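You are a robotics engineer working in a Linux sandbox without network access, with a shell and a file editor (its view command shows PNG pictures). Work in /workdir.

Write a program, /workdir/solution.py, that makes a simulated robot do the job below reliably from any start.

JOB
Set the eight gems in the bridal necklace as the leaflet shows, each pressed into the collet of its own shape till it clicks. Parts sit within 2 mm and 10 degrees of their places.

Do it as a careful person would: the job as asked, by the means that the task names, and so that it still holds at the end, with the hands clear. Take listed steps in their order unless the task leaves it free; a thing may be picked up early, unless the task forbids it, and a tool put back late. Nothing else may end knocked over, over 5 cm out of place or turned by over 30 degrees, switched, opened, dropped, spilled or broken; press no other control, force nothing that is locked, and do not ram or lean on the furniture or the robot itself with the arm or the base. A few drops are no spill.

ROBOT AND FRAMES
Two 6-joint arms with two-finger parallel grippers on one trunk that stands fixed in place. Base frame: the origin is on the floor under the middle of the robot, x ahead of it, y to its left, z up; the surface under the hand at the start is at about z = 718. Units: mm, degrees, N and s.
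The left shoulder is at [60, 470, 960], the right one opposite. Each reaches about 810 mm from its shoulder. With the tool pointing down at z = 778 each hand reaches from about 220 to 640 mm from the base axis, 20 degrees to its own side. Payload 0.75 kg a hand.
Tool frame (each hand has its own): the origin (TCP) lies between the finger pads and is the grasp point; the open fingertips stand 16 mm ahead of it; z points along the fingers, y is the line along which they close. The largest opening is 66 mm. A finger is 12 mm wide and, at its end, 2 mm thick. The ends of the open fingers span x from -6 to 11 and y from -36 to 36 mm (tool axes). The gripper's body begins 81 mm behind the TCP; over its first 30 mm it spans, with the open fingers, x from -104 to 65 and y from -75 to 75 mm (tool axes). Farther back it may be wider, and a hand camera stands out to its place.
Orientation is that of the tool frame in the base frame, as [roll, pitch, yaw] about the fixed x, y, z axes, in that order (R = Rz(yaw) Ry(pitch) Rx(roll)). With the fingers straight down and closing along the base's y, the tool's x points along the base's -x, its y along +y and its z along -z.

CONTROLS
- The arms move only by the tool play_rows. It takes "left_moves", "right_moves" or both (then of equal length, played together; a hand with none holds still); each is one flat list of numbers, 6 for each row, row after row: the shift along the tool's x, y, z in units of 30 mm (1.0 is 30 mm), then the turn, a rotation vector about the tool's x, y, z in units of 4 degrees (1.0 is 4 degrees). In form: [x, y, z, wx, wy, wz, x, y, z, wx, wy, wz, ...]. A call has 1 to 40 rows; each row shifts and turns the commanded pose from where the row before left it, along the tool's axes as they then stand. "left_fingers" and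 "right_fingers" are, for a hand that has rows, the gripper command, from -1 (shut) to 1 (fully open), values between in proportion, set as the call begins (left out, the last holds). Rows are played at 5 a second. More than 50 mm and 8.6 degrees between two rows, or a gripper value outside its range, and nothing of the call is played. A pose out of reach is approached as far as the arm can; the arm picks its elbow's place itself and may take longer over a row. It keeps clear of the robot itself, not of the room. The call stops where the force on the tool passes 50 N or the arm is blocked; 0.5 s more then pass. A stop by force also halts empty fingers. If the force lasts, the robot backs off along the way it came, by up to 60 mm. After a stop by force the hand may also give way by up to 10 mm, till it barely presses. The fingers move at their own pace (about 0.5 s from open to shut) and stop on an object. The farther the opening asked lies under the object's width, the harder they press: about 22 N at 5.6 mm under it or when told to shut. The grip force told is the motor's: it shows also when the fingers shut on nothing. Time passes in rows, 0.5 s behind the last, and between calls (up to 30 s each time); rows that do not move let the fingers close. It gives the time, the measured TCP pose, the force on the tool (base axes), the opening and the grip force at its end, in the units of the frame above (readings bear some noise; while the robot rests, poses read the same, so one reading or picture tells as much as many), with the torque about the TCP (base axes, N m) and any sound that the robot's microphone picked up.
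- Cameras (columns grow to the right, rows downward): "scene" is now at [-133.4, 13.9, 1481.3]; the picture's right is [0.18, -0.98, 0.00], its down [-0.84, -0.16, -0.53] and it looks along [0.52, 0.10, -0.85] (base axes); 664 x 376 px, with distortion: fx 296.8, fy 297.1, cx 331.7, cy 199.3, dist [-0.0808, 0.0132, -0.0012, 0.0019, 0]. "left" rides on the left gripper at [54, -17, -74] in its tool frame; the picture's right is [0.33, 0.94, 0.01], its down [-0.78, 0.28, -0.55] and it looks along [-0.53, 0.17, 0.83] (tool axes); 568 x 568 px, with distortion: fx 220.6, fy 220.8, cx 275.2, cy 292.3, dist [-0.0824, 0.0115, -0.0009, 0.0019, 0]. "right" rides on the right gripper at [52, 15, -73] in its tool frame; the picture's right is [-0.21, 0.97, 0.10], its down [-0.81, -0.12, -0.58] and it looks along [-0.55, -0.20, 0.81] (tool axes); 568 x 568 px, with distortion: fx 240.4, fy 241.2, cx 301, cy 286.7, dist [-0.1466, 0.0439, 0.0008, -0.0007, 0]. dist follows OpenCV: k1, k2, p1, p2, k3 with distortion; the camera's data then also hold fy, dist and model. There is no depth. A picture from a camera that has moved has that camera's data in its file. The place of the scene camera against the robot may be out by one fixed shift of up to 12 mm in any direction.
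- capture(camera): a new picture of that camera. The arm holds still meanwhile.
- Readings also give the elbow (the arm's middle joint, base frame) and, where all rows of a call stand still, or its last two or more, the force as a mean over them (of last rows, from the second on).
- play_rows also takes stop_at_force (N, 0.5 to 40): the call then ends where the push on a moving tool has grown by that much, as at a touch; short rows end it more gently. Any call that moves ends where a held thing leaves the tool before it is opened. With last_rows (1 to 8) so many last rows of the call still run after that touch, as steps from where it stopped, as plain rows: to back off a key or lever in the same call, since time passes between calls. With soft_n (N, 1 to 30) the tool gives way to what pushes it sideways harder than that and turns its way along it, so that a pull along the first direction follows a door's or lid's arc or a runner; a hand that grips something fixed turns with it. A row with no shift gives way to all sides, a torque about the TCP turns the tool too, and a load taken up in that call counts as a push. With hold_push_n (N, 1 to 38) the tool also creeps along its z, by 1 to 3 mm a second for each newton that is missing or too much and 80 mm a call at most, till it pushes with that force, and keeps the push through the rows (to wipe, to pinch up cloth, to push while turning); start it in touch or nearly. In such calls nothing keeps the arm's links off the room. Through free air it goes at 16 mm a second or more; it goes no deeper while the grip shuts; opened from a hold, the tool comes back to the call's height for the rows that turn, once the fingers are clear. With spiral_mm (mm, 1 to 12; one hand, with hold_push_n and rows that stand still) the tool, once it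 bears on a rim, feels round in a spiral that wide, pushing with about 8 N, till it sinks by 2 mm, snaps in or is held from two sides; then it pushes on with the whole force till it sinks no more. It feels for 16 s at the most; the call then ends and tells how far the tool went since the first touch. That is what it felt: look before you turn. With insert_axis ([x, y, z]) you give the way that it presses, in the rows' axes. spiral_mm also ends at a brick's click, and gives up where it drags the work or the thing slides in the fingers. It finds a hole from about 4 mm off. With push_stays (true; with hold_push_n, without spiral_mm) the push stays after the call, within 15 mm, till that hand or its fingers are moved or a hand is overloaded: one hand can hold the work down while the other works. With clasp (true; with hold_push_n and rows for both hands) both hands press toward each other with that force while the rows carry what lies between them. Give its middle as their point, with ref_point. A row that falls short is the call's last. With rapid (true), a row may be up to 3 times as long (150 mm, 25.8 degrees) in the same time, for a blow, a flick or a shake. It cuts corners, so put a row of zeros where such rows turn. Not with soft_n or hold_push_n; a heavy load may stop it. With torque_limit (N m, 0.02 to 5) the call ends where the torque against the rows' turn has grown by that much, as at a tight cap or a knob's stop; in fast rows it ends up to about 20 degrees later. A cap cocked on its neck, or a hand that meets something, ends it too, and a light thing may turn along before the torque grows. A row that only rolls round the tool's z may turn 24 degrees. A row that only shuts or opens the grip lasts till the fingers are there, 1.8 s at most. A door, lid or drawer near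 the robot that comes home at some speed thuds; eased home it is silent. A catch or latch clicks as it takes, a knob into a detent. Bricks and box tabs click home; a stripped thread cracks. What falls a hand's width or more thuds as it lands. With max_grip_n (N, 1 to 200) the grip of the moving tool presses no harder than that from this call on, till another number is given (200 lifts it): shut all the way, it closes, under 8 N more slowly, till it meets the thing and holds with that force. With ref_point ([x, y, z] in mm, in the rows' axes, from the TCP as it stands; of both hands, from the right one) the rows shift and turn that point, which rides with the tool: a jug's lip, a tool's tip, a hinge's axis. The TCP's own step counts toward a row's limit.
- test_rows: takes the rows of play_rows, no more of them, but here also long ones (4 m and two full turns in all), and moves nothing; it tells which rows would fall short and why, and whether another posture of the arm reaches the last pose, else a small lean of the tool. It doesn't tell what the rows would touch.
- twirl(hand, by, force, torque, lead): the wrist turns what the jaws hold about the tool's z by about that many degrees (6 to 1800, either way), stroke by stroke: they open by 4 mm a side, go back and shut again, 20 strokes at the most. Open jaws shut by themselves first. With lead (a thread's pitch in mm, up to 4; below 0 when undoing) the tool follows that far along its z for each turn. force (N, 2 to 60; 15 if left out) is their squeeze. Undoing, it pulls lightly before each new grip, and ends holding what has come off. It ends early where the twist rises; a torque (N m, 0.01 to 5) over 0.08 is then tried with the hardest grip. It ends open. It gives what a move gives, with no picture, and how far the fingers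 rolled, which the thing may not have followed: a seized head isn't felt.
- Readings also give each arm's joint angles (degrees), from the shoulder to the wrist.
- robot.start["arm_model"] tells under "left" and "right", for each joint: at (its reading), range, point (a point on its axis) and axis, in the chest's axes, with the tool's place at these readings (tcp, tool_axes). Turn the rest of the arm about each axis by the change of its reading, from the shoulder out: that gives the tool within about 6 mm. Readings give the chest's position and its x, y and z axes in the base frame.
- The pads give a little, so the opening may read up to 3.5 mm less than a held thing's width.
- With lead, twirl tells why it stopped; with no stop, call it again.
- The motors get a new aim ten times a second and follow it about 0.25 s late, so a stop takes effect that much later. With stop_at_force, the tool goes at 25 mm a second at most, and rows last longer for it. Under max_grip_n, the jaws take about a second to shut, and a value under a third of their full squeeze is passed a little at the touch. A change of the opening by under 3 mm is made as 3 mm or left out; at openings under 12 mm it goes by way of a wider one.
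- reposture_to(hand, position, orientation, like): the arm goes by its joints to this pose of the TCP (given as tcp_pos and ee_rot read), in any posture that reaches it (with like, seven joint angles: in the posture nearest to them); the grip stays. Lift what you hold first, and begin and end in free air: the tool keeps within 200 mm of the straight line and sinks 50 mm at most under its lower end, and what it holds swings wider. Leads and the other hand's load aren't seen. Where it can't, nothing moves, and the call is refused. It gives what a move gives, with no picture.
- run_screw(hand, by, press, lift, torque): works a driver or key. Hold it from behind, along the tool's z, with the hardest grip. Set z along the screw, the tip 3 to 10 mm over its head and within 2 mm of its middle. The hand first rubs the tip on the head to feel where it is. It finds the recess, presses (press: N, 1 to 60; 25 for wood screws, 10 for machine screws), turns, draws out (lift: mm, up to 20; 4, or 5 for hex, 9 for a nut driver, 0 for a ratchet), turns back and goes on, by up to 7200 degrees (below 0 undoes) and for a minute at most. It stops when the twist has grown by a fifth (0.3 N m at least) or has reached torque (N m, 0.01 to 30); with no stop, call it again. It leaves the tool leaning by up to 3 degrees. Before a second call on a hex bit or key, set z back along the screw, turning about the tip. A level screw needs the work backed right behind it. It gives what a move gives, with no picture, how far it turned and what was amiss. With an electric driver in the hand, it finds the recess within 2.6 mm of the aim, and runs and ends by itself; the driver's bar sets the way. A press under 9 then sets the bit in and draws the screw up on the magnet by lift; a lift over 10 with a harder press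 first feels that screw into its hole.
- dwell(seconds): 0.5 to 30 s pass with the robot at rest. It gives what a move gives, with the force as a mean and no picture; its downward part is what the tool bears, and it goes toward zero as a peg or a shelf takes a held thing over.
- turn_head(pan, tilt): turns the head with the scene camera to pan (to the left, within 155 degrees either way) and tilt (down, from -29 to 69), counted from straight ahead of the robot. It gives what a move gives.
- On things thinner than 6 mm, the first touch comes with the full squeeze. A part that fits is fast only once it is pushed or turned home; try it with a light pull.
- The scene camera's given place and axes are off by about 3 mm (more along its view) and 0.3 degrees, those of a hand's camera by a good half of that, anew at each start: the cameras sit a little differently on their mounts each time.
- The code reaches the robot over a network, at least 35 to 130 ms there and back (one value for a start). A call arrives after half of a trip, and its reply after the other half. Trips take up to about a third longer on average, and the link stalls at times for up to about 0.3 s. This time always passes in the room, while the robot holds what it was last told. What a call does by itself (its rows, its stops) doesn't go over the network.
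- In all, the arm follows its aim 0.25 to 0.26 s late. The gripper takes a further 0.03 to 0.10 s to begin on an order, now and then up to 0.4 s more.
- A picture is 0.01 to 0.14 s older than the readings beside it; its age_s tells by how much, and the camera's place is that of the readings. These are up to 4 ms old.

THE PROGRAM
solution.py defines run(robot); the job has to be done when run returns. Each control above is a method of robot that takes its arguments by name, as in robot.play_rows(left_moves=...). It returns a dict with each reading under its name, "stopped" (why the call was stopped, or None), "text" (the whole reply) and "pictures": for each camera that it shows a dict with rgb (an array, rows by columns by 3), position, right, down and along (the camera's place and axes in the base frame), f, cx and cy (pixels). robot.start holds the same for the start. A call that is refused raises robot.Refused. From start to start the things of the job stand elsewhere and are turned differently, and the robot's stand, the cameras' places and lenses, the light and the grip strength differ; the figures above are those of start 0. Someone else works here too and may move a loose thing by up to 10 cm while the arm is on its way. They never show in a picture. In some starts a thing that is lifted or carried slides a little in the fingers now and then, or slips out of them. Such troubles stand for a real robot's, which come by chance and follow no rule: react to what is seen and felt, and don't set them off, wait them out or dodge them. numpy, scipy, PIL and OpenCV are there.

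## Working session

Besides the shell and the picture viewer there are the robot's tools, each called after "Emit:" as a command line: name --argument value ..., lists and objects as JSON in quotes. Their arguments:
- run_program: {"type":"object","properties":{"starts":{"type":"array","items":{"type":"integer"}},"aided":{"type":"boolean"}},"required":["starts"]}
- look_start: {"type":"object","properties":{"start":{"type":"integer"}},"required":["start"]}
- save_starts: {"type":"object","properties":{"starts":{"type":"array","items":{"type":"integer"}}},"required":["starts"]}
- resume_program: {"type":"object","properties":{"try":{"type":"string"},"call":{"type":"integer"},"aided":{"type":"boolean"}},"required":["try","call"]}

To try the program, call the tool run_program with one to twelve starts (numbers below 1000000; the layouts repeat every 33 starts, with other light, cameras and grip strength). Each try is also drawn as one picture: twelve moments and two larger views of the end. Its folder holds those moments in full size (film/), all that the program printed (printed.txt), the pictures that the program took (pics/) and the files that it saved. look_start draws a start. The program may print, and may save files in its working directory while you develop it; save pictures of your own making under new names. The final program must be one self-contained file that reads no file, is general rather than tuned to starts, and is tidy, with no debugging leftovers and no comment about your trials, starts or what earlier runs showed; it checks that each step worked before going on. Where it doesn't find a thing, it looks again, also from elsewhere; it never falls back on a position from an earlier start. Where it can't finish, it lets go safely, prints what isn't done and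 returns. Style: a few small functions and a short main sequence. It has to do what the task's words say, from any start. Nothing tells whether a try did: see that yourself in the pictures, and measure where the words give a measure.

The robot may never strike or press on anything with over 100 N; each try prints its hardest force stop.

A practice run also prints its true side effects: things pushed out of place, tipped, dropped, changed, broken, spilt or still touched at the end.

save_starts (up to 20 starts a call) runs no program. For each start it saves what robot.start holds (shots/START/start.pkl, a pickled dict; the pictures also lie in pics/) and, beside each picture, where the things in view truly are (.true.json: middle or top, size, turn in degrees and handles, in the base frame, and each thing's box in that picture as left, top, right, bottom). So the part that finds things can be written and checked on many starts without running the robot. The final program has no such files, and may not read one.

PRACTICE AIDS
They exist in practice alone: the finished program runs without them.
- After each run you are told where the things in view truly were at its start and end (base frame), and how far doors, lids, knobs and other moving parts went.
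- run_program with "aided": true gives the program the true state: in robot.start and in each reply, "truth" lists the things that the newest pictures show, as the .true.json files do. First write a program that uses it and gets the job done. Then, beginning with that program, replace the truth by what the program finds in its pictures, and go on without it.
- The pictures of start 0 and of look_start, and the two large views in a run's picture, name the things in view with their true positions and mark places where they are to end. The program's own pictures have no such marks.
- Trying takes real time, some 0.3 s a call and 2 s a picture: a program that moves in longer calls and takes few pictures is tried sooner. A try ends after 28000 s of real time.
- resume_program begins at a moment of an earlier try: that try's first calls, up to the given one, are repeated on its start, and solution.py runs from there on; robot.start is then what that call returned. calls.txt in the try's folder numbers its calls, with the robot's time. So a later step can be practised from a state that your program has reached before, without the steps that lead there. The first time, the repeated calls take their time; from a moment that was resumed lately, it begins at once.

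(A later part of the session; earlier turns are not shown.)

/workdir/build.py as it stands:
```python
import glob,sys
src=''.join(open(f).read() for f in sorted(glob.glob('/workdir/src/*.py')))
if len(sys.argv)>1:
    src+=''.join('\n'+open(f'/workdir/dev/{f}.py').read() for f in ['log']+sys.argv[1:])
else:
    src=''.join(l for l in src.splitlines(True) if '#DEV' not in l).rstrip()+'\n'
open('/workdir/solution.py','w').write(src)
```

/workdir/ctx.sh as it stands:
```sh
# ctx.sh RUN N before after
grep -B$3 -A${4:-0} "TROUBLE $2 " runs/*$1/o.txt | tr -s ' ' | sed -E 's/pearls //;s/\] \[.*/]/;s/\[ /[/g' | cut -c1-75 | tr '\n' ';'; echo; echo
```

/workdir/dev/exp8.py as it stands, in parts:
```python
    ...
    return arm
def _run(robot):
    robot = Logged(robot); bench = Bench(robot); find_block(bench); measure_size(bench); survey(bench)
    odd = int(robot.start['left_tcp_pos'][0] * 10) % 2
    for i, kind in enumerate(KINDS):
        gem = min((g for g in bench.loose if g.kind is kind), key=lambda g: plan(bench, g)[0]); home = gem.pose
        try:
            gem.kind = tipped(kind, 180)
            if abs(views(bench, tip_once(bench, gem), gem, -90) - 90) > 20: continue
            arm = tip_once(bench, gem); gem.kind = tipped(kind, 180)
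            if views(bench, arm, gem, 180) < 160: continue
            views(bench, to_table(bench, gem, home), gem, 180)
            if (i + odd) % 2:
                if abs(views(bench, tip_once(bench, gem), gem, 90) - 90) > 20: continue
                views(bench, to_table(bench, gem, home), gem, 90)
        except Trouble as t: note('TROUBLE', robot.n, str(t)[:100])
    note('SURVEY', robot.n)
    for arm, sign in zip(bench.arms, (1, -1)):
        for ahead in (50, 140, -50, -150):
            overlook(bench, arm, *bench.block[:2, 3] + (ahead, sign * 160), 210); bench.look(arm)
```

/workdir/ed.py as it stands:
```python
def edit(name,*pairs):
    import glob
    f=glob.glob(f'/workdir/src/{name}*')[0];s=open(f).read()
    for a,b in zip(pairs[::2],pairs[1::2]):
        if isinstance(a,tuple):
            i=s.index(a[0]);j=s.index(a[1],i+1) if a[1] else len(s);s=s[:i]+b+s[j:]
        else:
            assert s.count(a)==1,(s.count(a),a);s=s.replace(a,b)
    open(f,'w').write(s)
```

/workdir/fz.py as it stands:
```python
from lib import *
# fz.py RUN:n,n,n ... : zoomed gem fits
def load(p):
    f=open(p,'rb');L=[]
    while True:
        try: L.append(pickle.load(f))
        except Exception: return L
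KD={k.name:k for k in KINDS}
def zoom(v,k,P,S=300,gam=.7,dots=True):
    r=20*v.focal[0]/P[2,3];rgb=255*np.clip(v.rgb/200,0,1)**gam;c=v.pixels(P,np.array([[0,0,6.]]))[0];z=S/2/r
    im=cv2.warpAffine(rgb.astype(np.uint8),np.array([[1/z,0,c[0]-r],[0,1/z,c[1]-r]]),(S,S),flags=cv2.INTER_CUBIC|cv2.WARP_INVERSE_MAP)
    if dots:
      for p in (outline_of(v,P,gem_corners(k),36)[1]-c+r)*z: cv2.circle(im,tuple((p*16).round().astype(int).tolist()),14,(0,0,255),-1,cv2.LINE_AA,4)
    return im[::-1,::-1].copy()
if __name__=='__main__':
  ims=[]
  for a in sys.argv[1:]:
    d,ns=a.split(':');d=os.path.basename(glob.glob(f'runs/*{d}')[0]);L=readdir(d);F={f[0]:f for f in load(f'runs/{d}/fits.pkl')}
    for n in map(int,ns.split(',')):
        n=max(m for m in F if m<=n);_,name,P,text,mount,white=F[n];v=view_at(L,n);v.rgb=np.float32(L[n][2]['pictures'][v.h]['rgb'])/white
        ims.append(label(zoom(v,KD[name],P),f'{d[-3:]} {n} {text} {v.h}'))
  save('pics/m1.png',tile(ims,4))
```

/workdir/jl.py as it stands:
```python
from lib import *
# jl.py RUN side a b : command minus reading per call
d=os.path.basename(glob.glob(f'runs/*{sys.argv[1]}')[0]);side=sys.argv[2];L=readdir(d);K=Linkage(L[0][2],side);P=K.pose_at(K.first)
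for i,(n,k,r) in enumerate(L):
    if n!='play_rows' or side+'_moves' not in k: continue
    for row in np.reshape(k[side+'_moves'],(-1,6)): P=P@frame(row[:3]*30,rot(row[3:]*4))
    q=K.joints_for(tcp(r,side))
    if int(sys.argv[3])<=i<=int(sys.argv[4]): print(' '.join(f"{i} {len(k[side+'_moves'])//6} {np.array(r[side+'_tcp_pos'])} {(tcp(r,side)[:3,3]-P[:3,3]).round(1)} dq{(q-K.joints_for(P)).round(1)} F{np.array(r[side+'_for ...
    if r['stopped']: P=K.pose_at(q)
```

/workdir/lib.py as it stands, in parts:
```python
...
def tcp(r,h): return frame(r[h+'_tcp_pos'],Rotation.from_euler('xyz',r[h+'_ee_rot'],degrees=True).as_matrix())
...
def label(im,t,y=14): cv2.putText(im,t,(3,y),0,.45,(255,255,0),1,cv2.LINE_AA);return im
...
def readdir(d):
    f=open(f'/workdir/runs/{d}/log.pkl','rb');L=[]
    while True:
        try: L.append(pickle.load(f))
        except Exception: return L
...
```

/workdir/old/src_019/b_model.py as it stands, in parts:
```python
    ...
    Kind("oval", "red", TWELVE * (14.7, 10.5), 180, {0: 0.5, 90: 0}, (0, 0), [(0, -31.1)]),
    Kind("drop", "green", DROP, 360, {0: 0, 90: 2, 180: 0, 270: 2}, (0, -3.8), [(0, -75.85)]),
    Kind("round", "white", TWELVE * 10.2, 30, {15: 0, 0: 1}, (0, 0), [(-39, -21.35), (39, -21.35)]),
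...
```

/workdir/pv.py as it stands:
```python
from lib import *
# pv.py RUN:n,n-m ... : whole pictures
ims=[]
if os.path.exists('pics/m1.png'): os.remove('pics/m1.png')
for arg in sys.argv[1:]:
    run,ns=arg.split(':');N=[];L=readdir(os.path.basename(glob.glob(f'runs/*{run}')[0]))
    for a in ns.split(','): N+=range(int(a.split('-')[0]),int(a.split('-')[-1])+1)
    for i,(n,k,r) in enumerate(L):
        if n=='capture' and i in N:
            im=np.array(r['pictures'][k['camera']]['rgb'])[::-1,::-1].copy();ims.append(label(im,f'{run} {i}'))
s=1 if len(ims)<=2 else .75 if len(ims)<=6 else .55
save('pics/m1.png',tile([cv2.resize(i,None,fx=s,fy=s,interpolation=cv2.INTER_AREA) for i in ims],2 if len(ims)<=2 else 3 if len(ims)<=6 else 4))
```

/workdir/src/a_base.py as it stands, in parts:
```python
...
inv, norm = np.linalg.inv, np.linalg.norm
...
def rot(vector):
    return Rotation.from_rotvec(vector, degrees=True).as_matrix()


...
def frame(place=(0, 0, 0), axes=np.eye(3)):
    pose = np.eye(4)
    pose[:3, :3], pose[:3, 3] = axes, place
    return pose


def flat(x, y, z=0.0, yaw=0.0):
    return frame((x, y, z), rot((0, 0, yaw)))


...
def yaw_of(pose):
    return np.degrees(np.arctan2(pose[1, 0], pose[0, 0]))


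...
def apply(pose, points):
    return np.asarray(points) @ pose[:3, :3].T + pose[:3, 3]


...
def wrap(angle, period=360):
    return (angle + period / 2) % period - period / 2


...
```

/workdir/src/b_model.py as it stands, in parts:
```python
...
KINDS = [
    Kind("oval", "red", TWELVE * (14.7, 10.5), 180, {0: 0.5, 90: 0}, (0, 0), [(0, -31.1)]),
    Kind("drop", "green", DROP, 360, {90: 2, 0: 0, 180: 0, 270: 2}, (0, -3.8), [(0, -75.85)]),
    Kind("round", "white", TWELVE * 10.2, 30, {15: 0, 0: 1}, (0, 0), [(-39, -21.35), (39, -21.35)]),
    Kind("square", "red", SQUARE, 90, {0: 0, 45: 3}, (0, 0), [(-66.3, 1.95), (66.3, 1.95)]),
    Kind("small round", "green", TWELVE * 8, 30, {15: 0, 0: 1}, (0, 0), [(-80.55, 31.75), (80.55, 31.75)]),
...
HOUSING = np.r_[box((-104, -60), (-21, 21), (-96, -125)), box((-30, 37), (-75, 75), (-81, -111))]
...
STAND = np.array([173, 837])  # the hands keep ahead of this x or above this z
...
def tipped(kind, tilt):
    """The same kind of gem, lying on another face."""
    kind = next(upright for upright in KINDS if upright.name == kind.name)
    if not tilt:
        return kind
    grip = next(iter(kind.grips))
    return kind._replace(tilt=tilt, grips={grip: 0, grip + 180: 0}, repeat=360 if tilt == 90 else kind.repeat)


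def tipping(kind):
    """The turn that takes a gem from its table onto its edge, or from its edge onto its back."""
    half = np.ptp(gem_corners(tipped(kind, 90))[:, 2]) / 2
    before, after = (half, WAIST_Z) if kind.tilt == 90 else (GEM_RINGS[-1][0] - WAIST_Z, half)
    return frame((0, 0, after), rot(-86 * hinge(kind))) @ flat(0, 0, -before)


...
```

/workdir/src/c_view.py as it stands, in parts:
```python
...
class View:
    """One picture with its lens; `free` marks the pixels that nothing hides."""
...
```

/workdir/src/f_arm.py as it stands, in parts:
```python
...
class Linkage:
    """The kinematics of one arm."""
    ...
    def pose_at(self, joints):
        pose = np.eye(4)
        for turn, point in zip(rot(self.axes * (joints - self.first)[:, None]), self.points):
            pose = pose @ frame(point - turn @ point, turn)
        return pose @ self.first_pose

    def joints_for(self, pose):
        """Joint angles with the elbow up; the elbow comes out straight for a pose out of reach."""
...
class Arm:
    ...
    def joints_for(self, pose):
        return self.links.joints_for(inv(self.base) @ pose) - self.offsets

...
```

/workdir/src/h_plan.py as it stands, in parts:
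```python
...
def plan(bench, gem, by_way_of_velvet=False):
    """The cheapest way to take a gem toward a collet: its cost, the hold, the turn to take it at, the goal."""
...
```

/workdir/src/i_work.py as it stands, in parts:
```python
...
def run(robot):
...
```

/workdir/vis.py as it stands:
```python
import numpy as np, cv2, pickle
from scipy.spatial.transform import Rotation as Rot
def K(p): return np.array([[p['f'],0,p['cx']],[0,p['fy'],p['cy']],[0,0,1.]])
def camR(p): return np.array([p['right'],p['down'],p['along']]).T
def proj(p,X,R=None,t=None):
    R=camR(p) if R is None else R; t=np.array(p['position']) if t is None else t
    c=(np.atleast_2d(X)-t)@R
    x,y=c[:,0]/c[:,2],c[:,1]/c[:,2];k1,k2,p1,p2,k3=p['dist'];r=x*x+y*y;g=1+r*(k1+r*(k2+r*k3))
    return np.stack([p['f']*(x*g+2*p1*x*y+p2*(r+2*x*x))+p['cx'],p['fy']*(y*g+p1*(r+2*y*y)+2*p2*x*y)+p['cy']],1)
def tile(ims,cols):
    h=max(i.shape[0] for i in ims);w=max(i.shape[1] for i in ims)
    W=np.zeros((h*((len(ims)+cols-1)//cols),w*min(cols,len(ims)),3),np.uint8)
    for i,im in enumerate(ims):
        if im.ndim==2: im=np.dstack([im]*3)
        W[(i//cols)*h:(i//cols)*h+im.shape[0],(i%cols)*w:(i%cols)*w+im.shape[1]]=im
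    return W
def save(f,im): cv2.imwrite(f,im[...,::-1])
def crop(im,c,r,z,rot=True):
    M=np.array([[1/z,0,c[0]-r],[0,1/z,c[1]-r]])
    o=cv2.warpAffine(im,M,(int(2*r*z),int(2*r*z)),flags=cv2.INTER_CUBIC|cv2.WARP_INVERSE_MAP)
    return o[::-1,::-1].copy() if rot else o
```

```bash
cd /workdir && export OMP_NUM_THREADS=1 && grep "  gem " runs/021_start7/o.txt | grep -E "\-39[4-9]|\-40" | tr -s ' ' | tr '\n' ';'; python - <<'E'
from ed import edit
edit('b_', '{90: 2, 0: 0, 180: 0, 270: 2}', '{0: 0, 90: 2, 180: 0, 270: 2}',
('    return kind._replace(tilt','def tipping'), '''    return kind._replace(tilt=tilt, grips={grip: 0, grip + 180: 0}, repeat=360 if tilt == 90 else kind.repeat,
                         waist=np.multiply(kind.waist, np.cos(np.radians(tilt))))


''', '-86 *', '-87 *')
s=open('dev/exp8.py').read()
s=s.replace("def _run(robot)","""_fa = find_again
def find_again(bench, view, gem, *a):
    before = gem.pose; _fa(bench, view, gem, *a)
    if gem.kind.tilt == 90 and abs(wrap(yaw_of(before) - yaw_of(gem.pose))) > 90: gem.pose = gem.pose @ flat(0, 0, 0, 180)
def _run(robot)""")
s=s.replace("""        gem = min((g for g in bench.loose if g.kind is kind), key=lambda g: plan(bench, g)[0]); home = gem.pose
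        try:
            gem.kind = tipped(kind, 180)
""","""        try:
            gem = min((g for g in bench.loose if g.kind is kind), key=lambda g: plan(bench, g)[0]); home = gem.pose
            gem.kind = tipped(kind, 180); gem.pose = gem.pose @ flat(0, 0, 0, 180)
""").replace("gem.kind = tipped(kind, 180)\n            if views","gem.kind = tipped(kind, 180); gem.pose = gem.pose @ flat(0, 0, 0, 180)\n            if views").replace("except Trouble as t","except (Trouble, ValueError) as t").replace("enumerate(KINDS)","enumerate(KINDS[3:] + KINDS[:4])")
open('dev/exp8.py','w').write(s)
E
python build.py exp8
cat > dv.py <<'E'
from fz import *
def data(run):
    d=os.path.basename(glob.glob(f'runs/*{run}')[0]);L=readdir(d)
    for n,name,tilt,lev,onb,free,white,blk,has in load(f'runs/{d}/data.pkl'):
        v=View(L[n][2]['pictures'][L[n][1]['camera']]);v.rgb/=white;v.free=np.float32(np.unpackbits(free)[:v.free.size].reshape(v.free.shape));v.n=n;v.block=blk;v.has_block=has;v.run=run
        T=[t for t in L[n][2]['truth'] if t['name']==name+' gem']
        if T: yield v,KD[name],tilt,min(T,key=lambda t:norm(t['centre']-(v.read@lev)[:3,3]))['tilt'],lev,onb
if __name__=='__main__':
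    ims=[label(zoom(v,k,lev,150,dots=False),f'{v.run[-2:]} {v.n} {tt}') for run in sys.argv[2:] for v,k,t,tt,lev,onb in data(run) if eval(sys.argv[1])]
    save('pics/m1.png',tile(ims[:63],9))
E
python dv.py "tt>0" 021_start1 021_start2 021_start5 021_start7
```

```text
 gem small round [ 630. -397. 734.] -66 [0.83 0.99 0.92 2. 0. ]; gem square [553. 21. 761.] -40 [ 0.02 0.39 0.55 3. 26. ]; gem square [ 571. -104. 761.] -40 [ 0.01 0.23 0.48 3. 26. ]; gem small round [ 630. -397. 734.] -66 [2.35 2.57 0.96 5. 0. ]; gem square [553. 21. 761.] -40 [ 0.02 0.78 0.47 7. 26. ]; gem small round [ 632. -395. 734.] -80 [4.09 4.13 0.99 7. 0. ];grep: warning: stray \ before -
```

View /workdir/pics/m1.png

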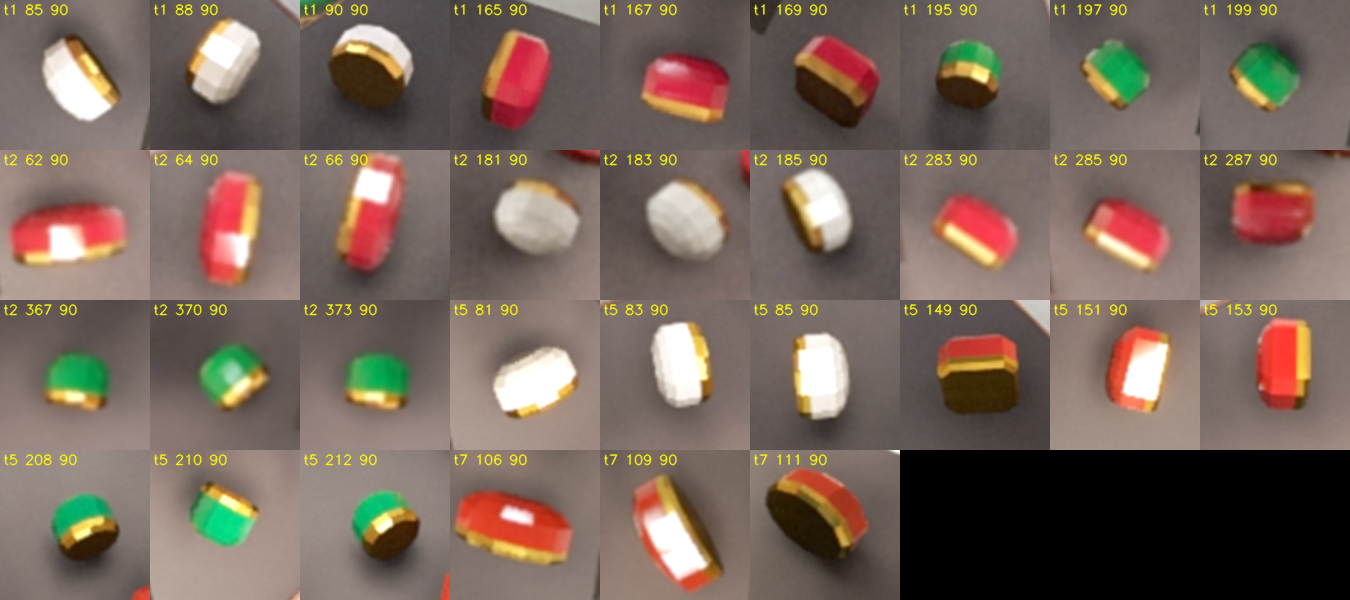

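Emit:
run_program --starts '[0,3,11,31]' --aided true

```text
start 0: the program ran to its end; ended at 1006 s after 493 calls; force stops 1, the hardest at 59 N; side effects: necklace stone on the floor; picture: runs/022_start0/film.png
truly, at the start (base frame, mm): oval gem middle [507.0, 188.0, 724.0], turned 64.0 degrees; drop gem middle [440.0, -264.0, 724.0], turned 7.0 degrees; round gem middle [440.0, 281.0, 724.0], turned -122.0 degrees; round gem middle [580.0, 188.0, 724.0], turned 172.0 degrees; square gem middle [513.0, -144.0, 724.0], turned -154.0 degrees; square gem middle [590.0, 116.0, 724.0], turned 71.0 degrees; small round gem middle [381.0, -196.0, 724.0], turned -145.0 degrees; small round gem middle [264.0, -181.0, 724.0], turned -171.0 degrees; necklace setting block middle [427.0, 39.0, 733.0], turned -93.0 degrees
truly, at the end (base frame, mm): oval gem middle [514.0, 181.0, 724.0], turned -177.0 degrees; round gem middle [448.0, 279.0, 724.0], turned -31.0 degrees; round gem middle [580.0, 188.0, 724.0], turned 172.0 degrees; square gem middle [353.0, -16.0, 749.0], turned 22.0 degrees; square gem middle [591.0, 112.0, 727.0], turned -110.0 degrees; small round gem middle [406.0, -39.0, 750.0], turned -68.0 degrees; small round gem middle [264.0, -181.0, 724.0], turned -171.0 degrees; necklace setting block middle [433.0, 35.0, 733.0], turned -94.0 degrees; scrap tray middle [494.0, 484.0, 733.0], turned -43.0 degrees

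start 3: the program ran to its end; ended at 324 s after 147 calls; force stops 0; side effects: the hand isn't clear of necklace stone; picture: runs/022_start3/film.png
truly, at the start (base frame, mm): oval gem middle [630.0, 131.0, 716.0], turned 100.0 degrees; drop gem middle [554.0, 91.0, 716.0], turned -20.0 degrees; round gem middle [363.0, -261.0, 716.0], turned 74.0 degrees; round gem middle [524.0, -239.0, 716.0], turned -57.0 degrees; square gem middle [438.0, -356.0, 716.0], turned 62.0 degrees; square gem middle [415.0, 254.0, 716.0], turned 89.0 degrees; small round gem middle [312.0, -285.0, 716.0], turned 161.0 degrees; small round gem middle [462.0, 159.0, 716.0], turned 2.0 degrees; necklace setting block middle [443.0, -86.0, 725.0], turned -67.0 degrees
truly, at the end (base frame, mm): oval gem middle [630.0, 131.0, 716.0], turned 100.0 degrees; drop gem middle [554.0, 91.0, 716.0], turned -20.0 degrees; round gem middle [363.0, -261.0, 716.0], turned 74.0 degrees; round gem middle [524.0, -239.0, 716.0], turned -57.0 degrees; square gem middle [440.0, -355.0, 716.0], turned 30.0 degrees; small round gem middle [312.0, -283.0, 716.0], turned 161.0 degrees; small round gem middle [462.0, 159.0, 716.0], turned 2.0 degrees; necklace setting block middle [446.0, -78.0, 725.0], turned -65.0 degrees; scrap tray middle [573.0, 383.0, 726.0], turned -52.0 degrees
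EXC Trouble('the right arm stopped: it did not get where it was sent')

start 11: the program ran to its end; ended at 1413 s after 710 calls; force stops 0; side effects: none; picture: runs/022_start11/film.png
truly, at the start (base frame, mm): oval gem middle [523.0, 35.0, 727.0], turned -6.0 degrees; drop gem middle [440.0, -368.0, 727.0], turned -1.0 degrees; round gem middle [391.0, 174.0, 727.0], turned 48.0 degrees; round gem middle [276.0, -376.0, 727.0], turned 150.0 degrees; square gem middle [271.0, 55.0, 727.0], turned 87.0 degrees; square gem middle [389.0, -310.0, 727.0], turned 53.0 degrees; small round gem middle [455.0, 43.0, 727.0], turned -36.0 degrees; small round gem middle [481.0, -360.0, 727.0], turned 167.0 degrees; necklace setting block middle [398.0, -153.0, 736.0], turned -98.0 degrees; leaflet middle [738.0, -230.0, 844.0], turned -87.0 degrees
truly, at the end (base frame, mm): oval gem middle [343.0, -194.0, 753.0], turned 85.0 degrees; drop gem middle [444.0, -365.0, 727.0], turned 178.0 degrees; round gem middle [391.0, 174.0, 727.0], turned 48.0 degrees; round gem middle [279.0, -371.0, 727.0], turned 3.0 degrees; square gem middle [274.0, 58.0, 730.0], turned 116.0 degrees; square gem middle [390.0, -306.0, 727.0], turned 172.0 degrees; small round gem middle [455.0, 43.0, 727.0], turned -36.0 degrees; small round gem middle [484.0, -356.0, 727.0], turned -9.0 degrees; necklace setting block middle [399.0, -155.0, 736.0], turned -98.0 degrees; stained dial middle [488.0, 628.0, 755.0], turned -58.0 degrees; onyx clock case middle [484.0, 625.0, 750.0], turned -58.0 degrees; scrap tray middle [591.0, 327.0, 735.0], turned -122.0 degrees

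start 31: the program ran to its end; ended at 1031 s after 494 calls; force stops 2, the hardest at 50 N; side effects: none; picture: runs/022_start31/film.png
truly, at the start (base frame, mm): oval gem middle [482.0, 223.0, 730.0], turned 38.0 degrees; drop gem middle [234.0, -264.0, 730.0], turned -149.0 degrees; round gem middle [523.0, 126.0, 730.0], turned -53.0 degrees; round gem middle [285.0, -339.0, 730.0], turned -13.0 degrees; square gem middle [625.0, 203.0, 730.0], turned 174.0 degrees; square gem middle [411.0, 130.0, 730.0], turned -172.0 degrees; small round gem middle [562.0, -213.0, 730.0], turned 50.0 degrees; small round gem middle [392.0, -235.0, 730.0], turned 105.0 degrees; scrap tray middle [624.0, 409.0, 737.0], turned -158.0 degrees; necklace setting block middle [433.0, -66.0, 740.0], turned -100.0 degrees; knurled dome nut middle [592.0, 651.0, 784.0], turned -57.0 degrees
truly, at the end (base frame, mm): oval gem middle [486.0, 223.0, 734.0], turned -57.0 degrees; drop gem middle [327.0, -129.0, 757.0], turned -67.0 degrees; round gem middle [523.0, 126.0, 730.0], turned -53.0 degrees; round gem middle [353.0, -94.0, 757.0], turned -104.0 degrees; square gem middle [625.0, 203.0, 730.0], turned 174.0 degrees; square gem middle [364.0, -122.0, 757.0], turned -48.0 degrees; small round gem middle [562.0, -213.0, 730.0], turned 50.0 degrees; small round gem middle [379.0, -147.0, 759.0], turned 136.0 degrees; necklace setting block middle [443.0, -50.0, 740.0], turned -101.0 degrees
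```

```bash
cd /workdir && for s in 0 3 11 31; do echo == $s; grep -E "VIEWS|TROUBLE|Error|  plan" runs/022_start$s/o.txt | sed -E 's/ +plan [a-z ]*([0-9]+)\.[0-9] (.)[a-z]* [0-9]+ ([-0-9]+).*/\2\3/;s/VIEWS //;s/,.*//' | tr '\n' ';'; echo; done
```

```text
== 0
r0;r38;square -90 [90;r0;r0;r0;TROUBLE 101 the square gem was not between the fingers;r44;TROUBLE 133 the right arm stopped: stopped in row 7 (right hand): the force on the tool passed its limit at 59 N;l-14;l38;oval -90 [90;l38;oval 180 [180;l-14;l0;oval 180 [180;r44;TROUBLE 249 the drop gem was not between the fingers;l44;round -90 [90;l38;round 180 [180;l0;round 180 [180;l34;square -90 [90;l38;square 180 [180;l28;square 180 [180;l34;square 90 [90;l28;square 90 [90;
== 3
r44;square -90 [90;r38;square 180 [180;r0;square 180 [180;r44;TROUBLE 128 the square gem is not where it was;r44;TROUBLE 143 the right arm stopped: it did not get where it was sent;l44;TROUBLE 144 the right arm stopped: it did not get where it was sent;TROUBLE 144 the drop gem lies where no hand can take it;r44;TROUBLE 145 the right arm stopped: it did not get where it was sent;l44;TROUBLE 146 the right arm stopped: it did not get where it was sent;
== 11
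r41;square -90 [90;r0;r38;square 180 [180;r0;square 180 [180;r44;small round -90 [90;r0;r38;r20;r38;small round 180 [180;r0;small round 180 [180;r41;TROUBLE 255 the small round gem is not where it was;l44;oval -90 [90;r20;r38;oval 180 [180;TROUBLE 340 the oval gem lies where no hand can take it;r34;drop -90 [90;r38;drop 180 [180;r0;drop 180 [180;r34;TROUBLE 429 the drop gem is not where it was;r41;round -90 [90;r0;r38;round 180 [180;r10;r10;round 180 [180;l44;square -90 [90;r20;r38;square 180 [180;r0;square 180 [180;l44;square 90 [90;r10;square 90 [90;
== 31
l44;square -90 [90;r0;r38;square 180 [180;TROUBLE 118 the square gem lies where no hand can take it;r44;TROUBLE 158 the right arm stopped: stopped in row 8 (right hand): the force on the tool passed its limit at 50 N;l0;r38;l20;l38;oval -90 [90;l20;r38;oval 180 [180;l20;l28;oval 180 [180;l44;oval 90 [90;l28;oval 90 [90;r44;drop -90 [90;r-14;l38;r-14;r38;TROUBLE 414 the drop gem is not where it was;r44;round -90 [90;r38;round 180 [180;r10;TROUBLE 470 the round gem is not where it was;l44;TROUBLE 477 the fingers did not come down beside the gem;
```

```bash
cd /workdir && export OMP_NUM_THREADS=1 && ./ctx.sh 022_start0 133 4; python jl.py 022_start0 right 127 133; ./ctx.sh 022_start31 158 4;  python jl.py 022_start31 right 152 158; ./ctx.sh 022_start3 143 3; python jl.py 022_start3 right 139 146; ./ctx.sh 022_start0 249 8; python pv.py 022_start0:126-132,243-246 022_start31:153-157 022_start3:139-143
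```

```text
 look 128 right 0.74 ag 0.66 False [0. 0. 0.]; settle [-0.08 0.03 0.12]; look 131 right 0.52 ag 0.62 False [0. 0. 0.]; down 131 sm r 26 [0.6 -1.4 -0.7] 0 False;TROUBLE 133 the right arm stopped: stopped in row 7 (right hand): the force;

127 8 [368.6 -51.5 770.5] [0.1 -1.3 3.5] dq[0.1 -0.6 0.2 -0.8 0.2 0.6] F[-9. -7. 4.] g14.0 [  39.   52.   75.   47.   67. -121.]
129 8 [368.3 -53.3 765.9] [-0.2 -1.9 3.5] dq[-0. -0.8 0.6 -0.6 -0. 0.1] F[-8. -8. 4.] g14.0 
130 2 [369. -52.1 760.7] [0.3 -0.6 4.3] dq[0. -0.7 0.3 -0.5 0.1 0.3] F[-8. -6. 6.] g14.0 
132 3 [369.3 -51.5 760.6] [0.6 -0. 4.2] dq[0.1 -0.7 0.2 -0.5 -0. 0.5] F[-9. -7. 4.] g22.1 
133 3 [368. -51.7 777.5] [-0.7 -0.9 -9.4] dq[0. 1.2 -0.4 -0.1 -0.2 -0.3] F[11. 8. -7.] g22.1 
 settle [1.33 1.03 8.19]; settle [3.17 3.07 8.32]; settle [3.39 3.22 8.43]; settle [3.38 3.32 8.43];TROUBLE 158 the right arm stopped: stopped in row 8 (right hand): the force;

152 8 [359.3 -144.2 767.3] [8.2 5.4 26.7] dq[-0.6 -2.9 -0.3 1.2 1.8 0.3] F[-9. -10. 32.] g14.9 [  33.   46.   86.   36.   71. -132.]
153 8 [359.4 -144. 767.4] [10.4 7.8 31.4] dq[-0.6 -3.5 -0.3 1.7 1.7 0.4] F[-10. -11. 39.] g14.9 
154 8 [359.4 -143.9 767.4] [12.7 10.3 36. ] dq[-0.7 -4. -0.5 2. 1.7 0.4] F[-11. -11. 43.] g14.9 
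155 8 [359.3 -143.8 767.2] [14.8 12.9 40.3] dq[-0.7 -4.4 -0.7 2.3 1.9 0.4] F[2. 0. 1.] g14.9 
156 4 [361.8 -139.3 766.7] [2.2 3.5 19.9] dq[-0.3 -2.3 0.3 1. 1.4 0.3] F[-9. -8. 26.] g14.9 
157 3 [364.6 -143.6 754.8] [5. -0.8 8. ] dq[-0.7 -0.9 0.1 0.6 0.3 0. ] F[-6. -5. 9.] g22.8 
158 4 [363.5 -144.8 770.7] [-1.5 0.2 -6.7] dq[0.1 0.9 -0.1 0.2 -0.3 -0.4] F[8. 5. -8.] g22.8 
 settle [0.05 0.71 0.1 ]; grip -0.9 32.7; held 138 0.61 [-0.71 -0.07] -1.7 [-2.85 0.43 18.67];TROUBLE 143 the right arm stopped: it did not get where it was sent;

139 33 [301.2 -284.5 738.2] [-91.1 -113.6 -36.1] dq[ 5.3 -10.2 40. -16. -20. -152.7] F[4. 4. -8.] g13.2 [ 63.  36. 125. -55.  52. -24.]
140 33 [301.1 -285. 738.2] [45.7 -57.8 -65.1] dq[-10.7 8.6 6.4 -14.5 -13.4 2.8] F[3. 6. -8.] g13.2 
141 6 [300.4 -284.4 726.1] [43. -59.9 -53.4] dq[-10. 7.1 6.5 -14.7 -11. 3.3] F[-8. -7. 26.] g13.2 
142 3 [300.1 -283.7 723.6] [42.7 -59.2 -55.9] dq[-10. 7.5 6.3 -14.8 -11.4 3.4] F[-6. -5. 19.] g22.6 
143 4 [299.1 -284.5 730.8] [46.5 -57.4 -78.5] dq[-10.8 11. 5.9 -15.4 -14.7 4.7] F[ 3. 5. -10.] g21.1 
144 29 [299.1 -284.5 730.8] [145.6 26.8 -287.1] dq[ 5.8 75.8 -6.5 -57.5 -28.3 -84. ] F[ 3. 4. -10.] g21.1 
145 5 [298.6 -285. 731.2] [194.1 80.9 -297.7] dq[ 5.9 102. -15.4 -60.7 -32.8 -96.9] F[ 3. 5. -10.] g28.2 
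146 29 [298.6 -285. 731.2] [331.4 -15.6 -484.9] dq[-77.2 43.6 44.7 -9.5 -85.9 62.4] F[3. 5. -9.] g28.2 
 found 240 0.59 0.95 [0.03 1.27 -0.85] -5.9; settle [-0.79 -0.59 1.18]; touch -0.4 [-12.2 -9.8 13. ]; found 243 0.45 0.95 [1.47 4.5 -0.03] 4.5; settle [0.9 -0.17 0.82]; settle [0.61 -0.38 -0.69]; settle [0.09 0.43 0.31]; grip -20.8 17.2;TROUBLE 249 the drop gem was not between the fingers;
```

View /workdir/pics/m1.png

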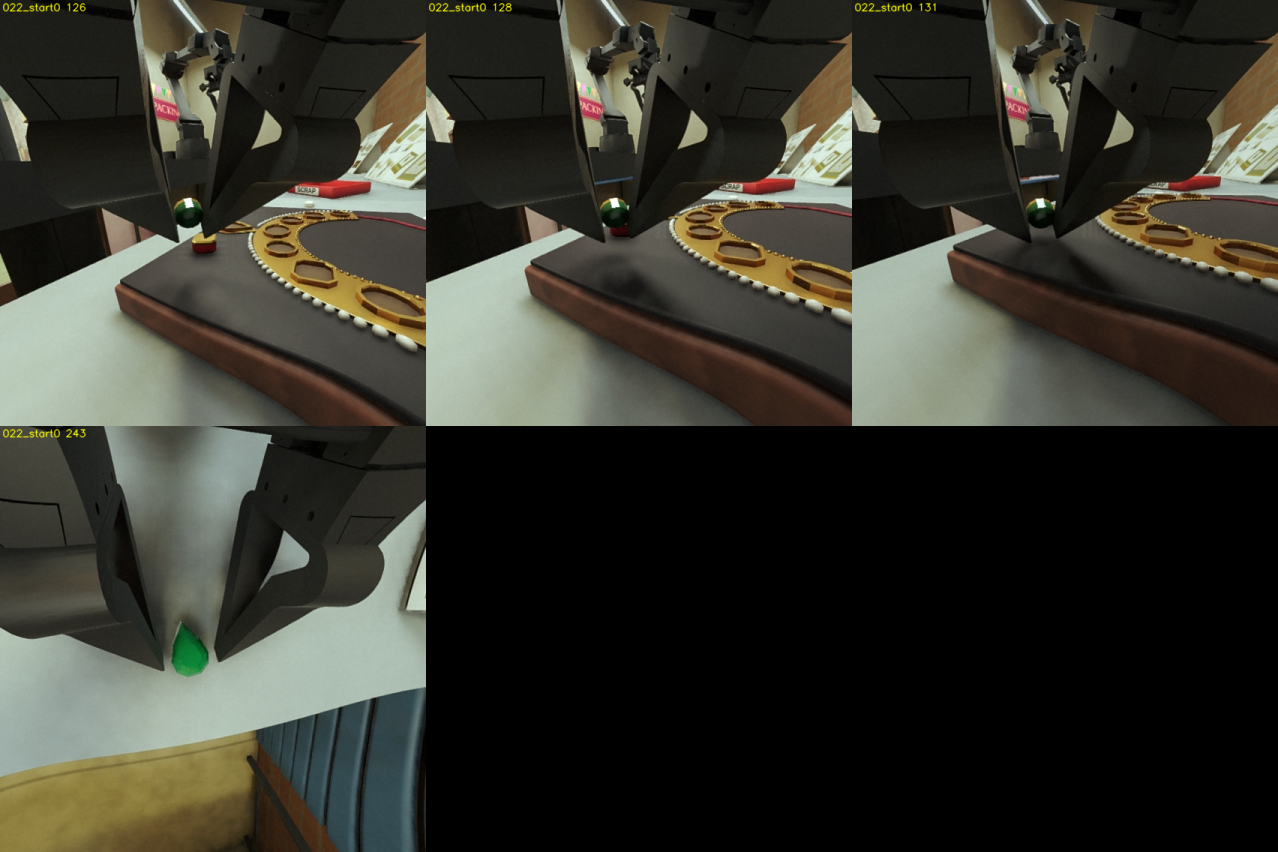

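```bash
cd /workdir && export OMP_NUM_THREADS=1 && cat > pa.py <<'E'
from lib import *
# pa.py RUN n : the rows of a call
d=os.path.basename(glob.glob(f'runs/*{sys.argv[1]}')[0]);N=int(sys.argv[2]);L=readdir(d);side='left' if 'left_moves' in L[N][1] else 'right';K=Linkage(L[0][2],side);P=K.pose_at(K.first)
for i,(n,k,r) in enumerate(L[:N+1]):
    if n!='play_rows' or side+'_moves' not in k: continue
    for j,row in enumerate(np.reshape(k[side+'_moves'],(-1,6))):
        P=P@frame(row[:3]*30,rot(row[3:]*4))
        if i==N and j%int(sys.argv[3])==0: H=apply(P,HOUSING);print(j+1,P[:3,3].round(),K.joints_for(P).round(),'low',H[H[:,2].argmin()].round(),'stand',(H[:,::2]-STAND).max(1).min().round())
    if r['stopped']: P=K.pose_at(K.joints_for(tcp(r,side)))
print(r[side+'_tcp_pos'],r['stopped'],[l for l in r['text'].split('\n') if not l.startswith(('left_','right_','chest','head','time'))][:2])
E
python pa.py 022_start3 139 4; python pa.py 022_start3 140 40;python pa.py 022_start3 144 40; python - <<'E'
from lib import *
for d in ('022_start0','022_start31'): print([(i,r['stopped'][:60]) for i,(n,k,r) in enumerate(readdir(d)) if r.get('stopped')])
E
```

```text
1 [ 298. -286.  754.] [ 63.  33. 126. -53.  53. -26.] low [ 215. -169.  752.] stand -2.0
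5 [ 309. -272.  774.] [ 62.  31. 122. -49.  57. -15.] low [ 220. -159.  772.] stand 14.0
9 [ 322. -255.  774.] [ 62.  33. 117. -48.  59.   6.] low [ 272. -121.  780.] stand 29.0
13 [ 335. -239.  774.] [ 61.  35. 112. -46.  62.  26.] low [ 255. -157.  779.] stand 38.0
17 [ 347. -223.  774.] [ 60.  37. 106. -45.  64.  47.] low [ 295. -122.  781.] stand 60.0
21 [ 359. -209.  774.] [ 59.  40. 101. -43.  66.  67.] low [ 278. -125.  778.] stand 93.0
25 [ 371. -196.  774.] [ 59.  42.  96. -42.  68.  88.] low [319. -91. 780.] stand 107.0
29 [ 382. -183.  774.] [ 58.  44.  90. -40.  70. 108.] low [362. -69. 790.] stand 99.0
33 [ 392. -171.  774.] [ 57.  46.  85. -39.  72. 128.] low [404. -60. 807.] stand 102.0
[301.2, -284.5, 738.2] None ["right hand out of reach, approached as far as the arm can: row 1 (row 1: the arm would meet the robot's body; short by 13.0 mm and 0.0 degrees)", "right joints allow a turn about the tool's z of: [200.0, 0.0]"]
1 [ 380. -152.  776.] [ 60.  48.  82. -37.  75. 129.] low [392. -41. 809.] stand 89.0
[301.1, -285.0, 738.2] None ["right hand out of reach, approached as far as the arm can: row 1 (row 1: the arm would meet the robot's body; short by 22.0 mm and 0.0 degrees)", "right joints allow a turn about the tool's z of: [200.0, 0.0]"]
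1 [ 252. -227.  830.] [ 74.  23. 119. -39.  69. -29.] low [ 146. -131.  826.] stand -11.0
[299.1, -284.5, 730.8] None ["right hand out of reach, approached as far as the arm can: row 1 (row 1: the arm would meet the robot's body; short by 21.0 mm and 0.0 degrees)", "right joints allow a turn about the tool's z of: [190.0, 0.0]"]
[(124, 'stopped in row 7 (right hand): the force on the tool passed ')]
[(141, 'stopped in row 8 (right hand): the force on the tool passed '), (155, 'stopped in row 8 (right hand): the force on the tool passed ')]
```

```bash
cd /workdir && export OMP_NUM_THREADS=1 && python pa.py 022_start0 124 2;  python jl.py 022_start0 right 122 125; python pa.py 022_start31 141 3; python jl.py 022_start31 right 138 142; python - <<'E'
from lib import *
L=readdir('022_start3')
for i in range(131,144):
    n,k,r=L[i]
    if n=='play_rows':
        P=tcp(r,'right');H=apply(P,HOUSING);print(i,r['right_tcp_pos'],(H[:,::2]-STAND).max(1).min().round(),[l[52:] for l in r['text'].split('\n') if 'reach' in l])
print(L[139][2]['text'][-900:])
E
grep -c "out of reach" runs/0[12]*/printed.txt | grep -v ":0"; grep -B12 -m1 "look 126" runs/022_start0/o.txt | tr -s ' ' | cut -c1-60 | tr '\n' ';'
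```

```text
1 [347. -34. 739.] [  42.   56.   73.   46.   64. -119.] low [458. -37. 775.] stand 144.0
3 [340. -46. 727.] [  42.   57.   74.   45.   65. -118.] low [452. -47. 759.] stand 140.0
5 [337. -52. 718.] [  42.   57.   74.   45.   65. -117.] low [449. -53. 749.] stand 138.0
7 [339. -43. 718.] [  42.   58.   73.   45.   64. -118.] low [451. -44. 750.] stand 138.0
[361.6, -37.2, 760.4] stopped in row 7 (right hand): the force on the tool passed its limit at 59 N (the readings are from after the stop); the commanded pose is now the measured one ["right joints allow a turn about the tool's z of: [290.0, -50.0]", 'stops so far: 1, the hardest at 59 N']
122 8 [355.8 -18.5 777.7] [12.9 18.7 50.9] dq[-0.2 -4.3 -1.5 2.4 1.9 0.7] F[-15. -16. 42.] g14.3 [  42.   53.   71.   48.   66. -118.]
123 8 [356.3 -19. 775. ] [15.3 21.2 55.1] dq[-0.3 -4.6 -1.8 2.7 2. 0.4] F[-13. -16. 44.] g14.0 
124 8 [361.6 -37.2 760.4] [22.7 5.7 45.8] dq[-1.9 -4.2 -0.9 1.6 2.4 0.5] F[-0. 0. 2.] g14.0 
125 3 [367.3 -57.1 786.5] [-0.9 -1.3 -9.5] dq[0.2 1.1 -0.5 -0.8 -0.2 0.5] F[11. 8. -8.] g14.0 
1 [ 345. -160.  747.] [  32.   42.   99.   43.   57. -131.] low [ 454. -164.  788.] stand 135.0
4 [ 330. -176.  731.] [  31.   44.  100.   41.   58. -129.] low [ 441. -178.  765.] stand 125.0
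7 [ 337. -167.  732.] [  32.   44.   99.   42.   57. -130.] low [ 447. -169.  770.] stand 130.0
[350.0, -148.8, 767.9] stopped in row 8 (right hand): the force on the tool passed its limit at 50 N (the readings are from after the stop); the commanded pose is now the measured one ["right joints allow a turn about the tool's z of: [300.0, -40.0]", 'stops so far: 1, the hardest at 50 N']
138 8 [349.9 -149.5 768.2] [6.8 10.9 25.9] dq[-0. -2.7 -0.8 1.6 1.9 0.6] F[-10. -10. 35.] g14.9 [  32.   40.   98.   44.   59. -130.]
139 8 [350.5 -148.6 768.1] [9.4 13.6 30.4] dq[-0. -3.1 -1. 1.9 2.1 0.7] F[-12. -12. 40.] g14.9 
140 8 [350.5 -148.3 768.1] [11.8 16.1 34.9] dq[-0.1 -3.7 -1. 2.5 1.9 0.4] F[-10. -10. 44.] g14.9 
141 8 [350. -148.8 767.9] [13.7 18.1 39.1] dq[-0.1 -4.1 -1.1 2.8 2.2 0.3] F[1. 1. 1.] g14.9 
142 4 [350.3 -156.4 781.2] [1.4 -1.2 2.7] dq[-0.3 -0.5 0.4 0.2 -0.1 0.3] F[-8. -5. 3.] g14.9 
131 [304.1, -283.1, 741.9] 30.0 []
133 [302.9, -285.6, 737.5] 17.0 []
134 [303.6, -284.3, 723.4] 18.0 []
136 [301.0, -285.9, 727.1] 2.0 []
137 [301.3, -285.4, 726.8] 2.0 []
139 [301.2, -284.5, 738.2] 1.0 ["m can: row 1 (row 1: the arm would meet the robot's body; short by 13.0 mm and 0.0 degrees)"]
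140 [301.1, -285.0, 738.2] 1.0 ["m can: row 1 (row 1: the arm would meet the robot's body; short by 22.0 mm and 0.0 degrees)"]
141 [300.4, -284.4, 726.1] 0.0 []
142 [300.1, -283.7, 723.6] -0.0 []
143 [299.1, -284.5, 730.8] -1.0 ["m can: row 3 (row 3: the arm would meet the robot's body; short by 6.0 mm and 0.0 degrees)"]
time: 292.2
left_tcp_pos: [223.5, 374.4, 960.1]
left_ee_rot: [-178.4, -0.1, -179.2]
left_force: [5.2, -2.3, 0.6]
left_wrist_torque: [-0.1, -0.14, -0.01]
left_finger_gap: 40.0
left_finger_force: 0.1
left_joint angles: [28.8, -30.2, 0.0, 137.6, 1.5, 72.0, 29.1]
left_elbow: [-27.2, 517.9, 1248.9]
right_tcp_pos: [301.2, -284.5, 738.2]
right_ee_rot: [178.5, -43.5, -45.1]
right_force: [3.5, 4.2, -8.5]
right_wrist_torque: [0.27, 0.08, 0.14]
right_finger_gap: 13.2
right_finger_force: 32.6
right_joint angles: [62.7, 36.2, 0.0, 124.9, -54.8, 52.4, -24.2]
right_elbow: [162.9, -270.0, 1166.9]
right hand out of reach, approached as far as the arm can: row 1 (row 1: the arm would meet the robot's body; short by 13.0 mm and 0.0 degrees)
right joints allow a turn about the tool's z of: [200.0, 0.0]
chest position: [0.2, 0.0, 959.9]
chest axes: [[1.0, 0.0, 0.0], [0.0, 1.0, 0.0], [0.0, 0.0, 1.0]]
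 grip -1.0 21.7; held 112 0.70 [0.32 0.72] -0.4 [-2.71 0.08 18.08]; look 114 right pearls 0.83 ag 0.75 True [-0.3 -0.7 -0.1] [ ; settle [ 3.48 4.8 11.36]; settle [ 2.41 3.57 11.11]; settle [ 1.31 1.77 10.67]; settle [2.48 4.92 9.95]; settle [ 2.08 3.31 10.01]; settle [2.21 3.37 9.91]; look 121 right pearls 0.83 ag 0.73 True [-0.9 -0.5 -0.5] [-; settle [ 2.4 4.17 12.31]; settle [2.92 3.69 9.6 ]; look 126 right pearls 0.94 ag 0.71 True [-1. -2. -0.5] [0.2;
```

```bash
cd /workdir && export OMP_NUM_THREADS=1 && sed -i "s/150,dots=False/120,dots=False/;s/tile(ims\[:63\],9)/tile(ims[:96],12)/" dv.py && python dv.py "tt>100 or (tt>0 and not onb)" 022_start0 022_start3 022_start11 022_start31
```

```text
(no output)
```

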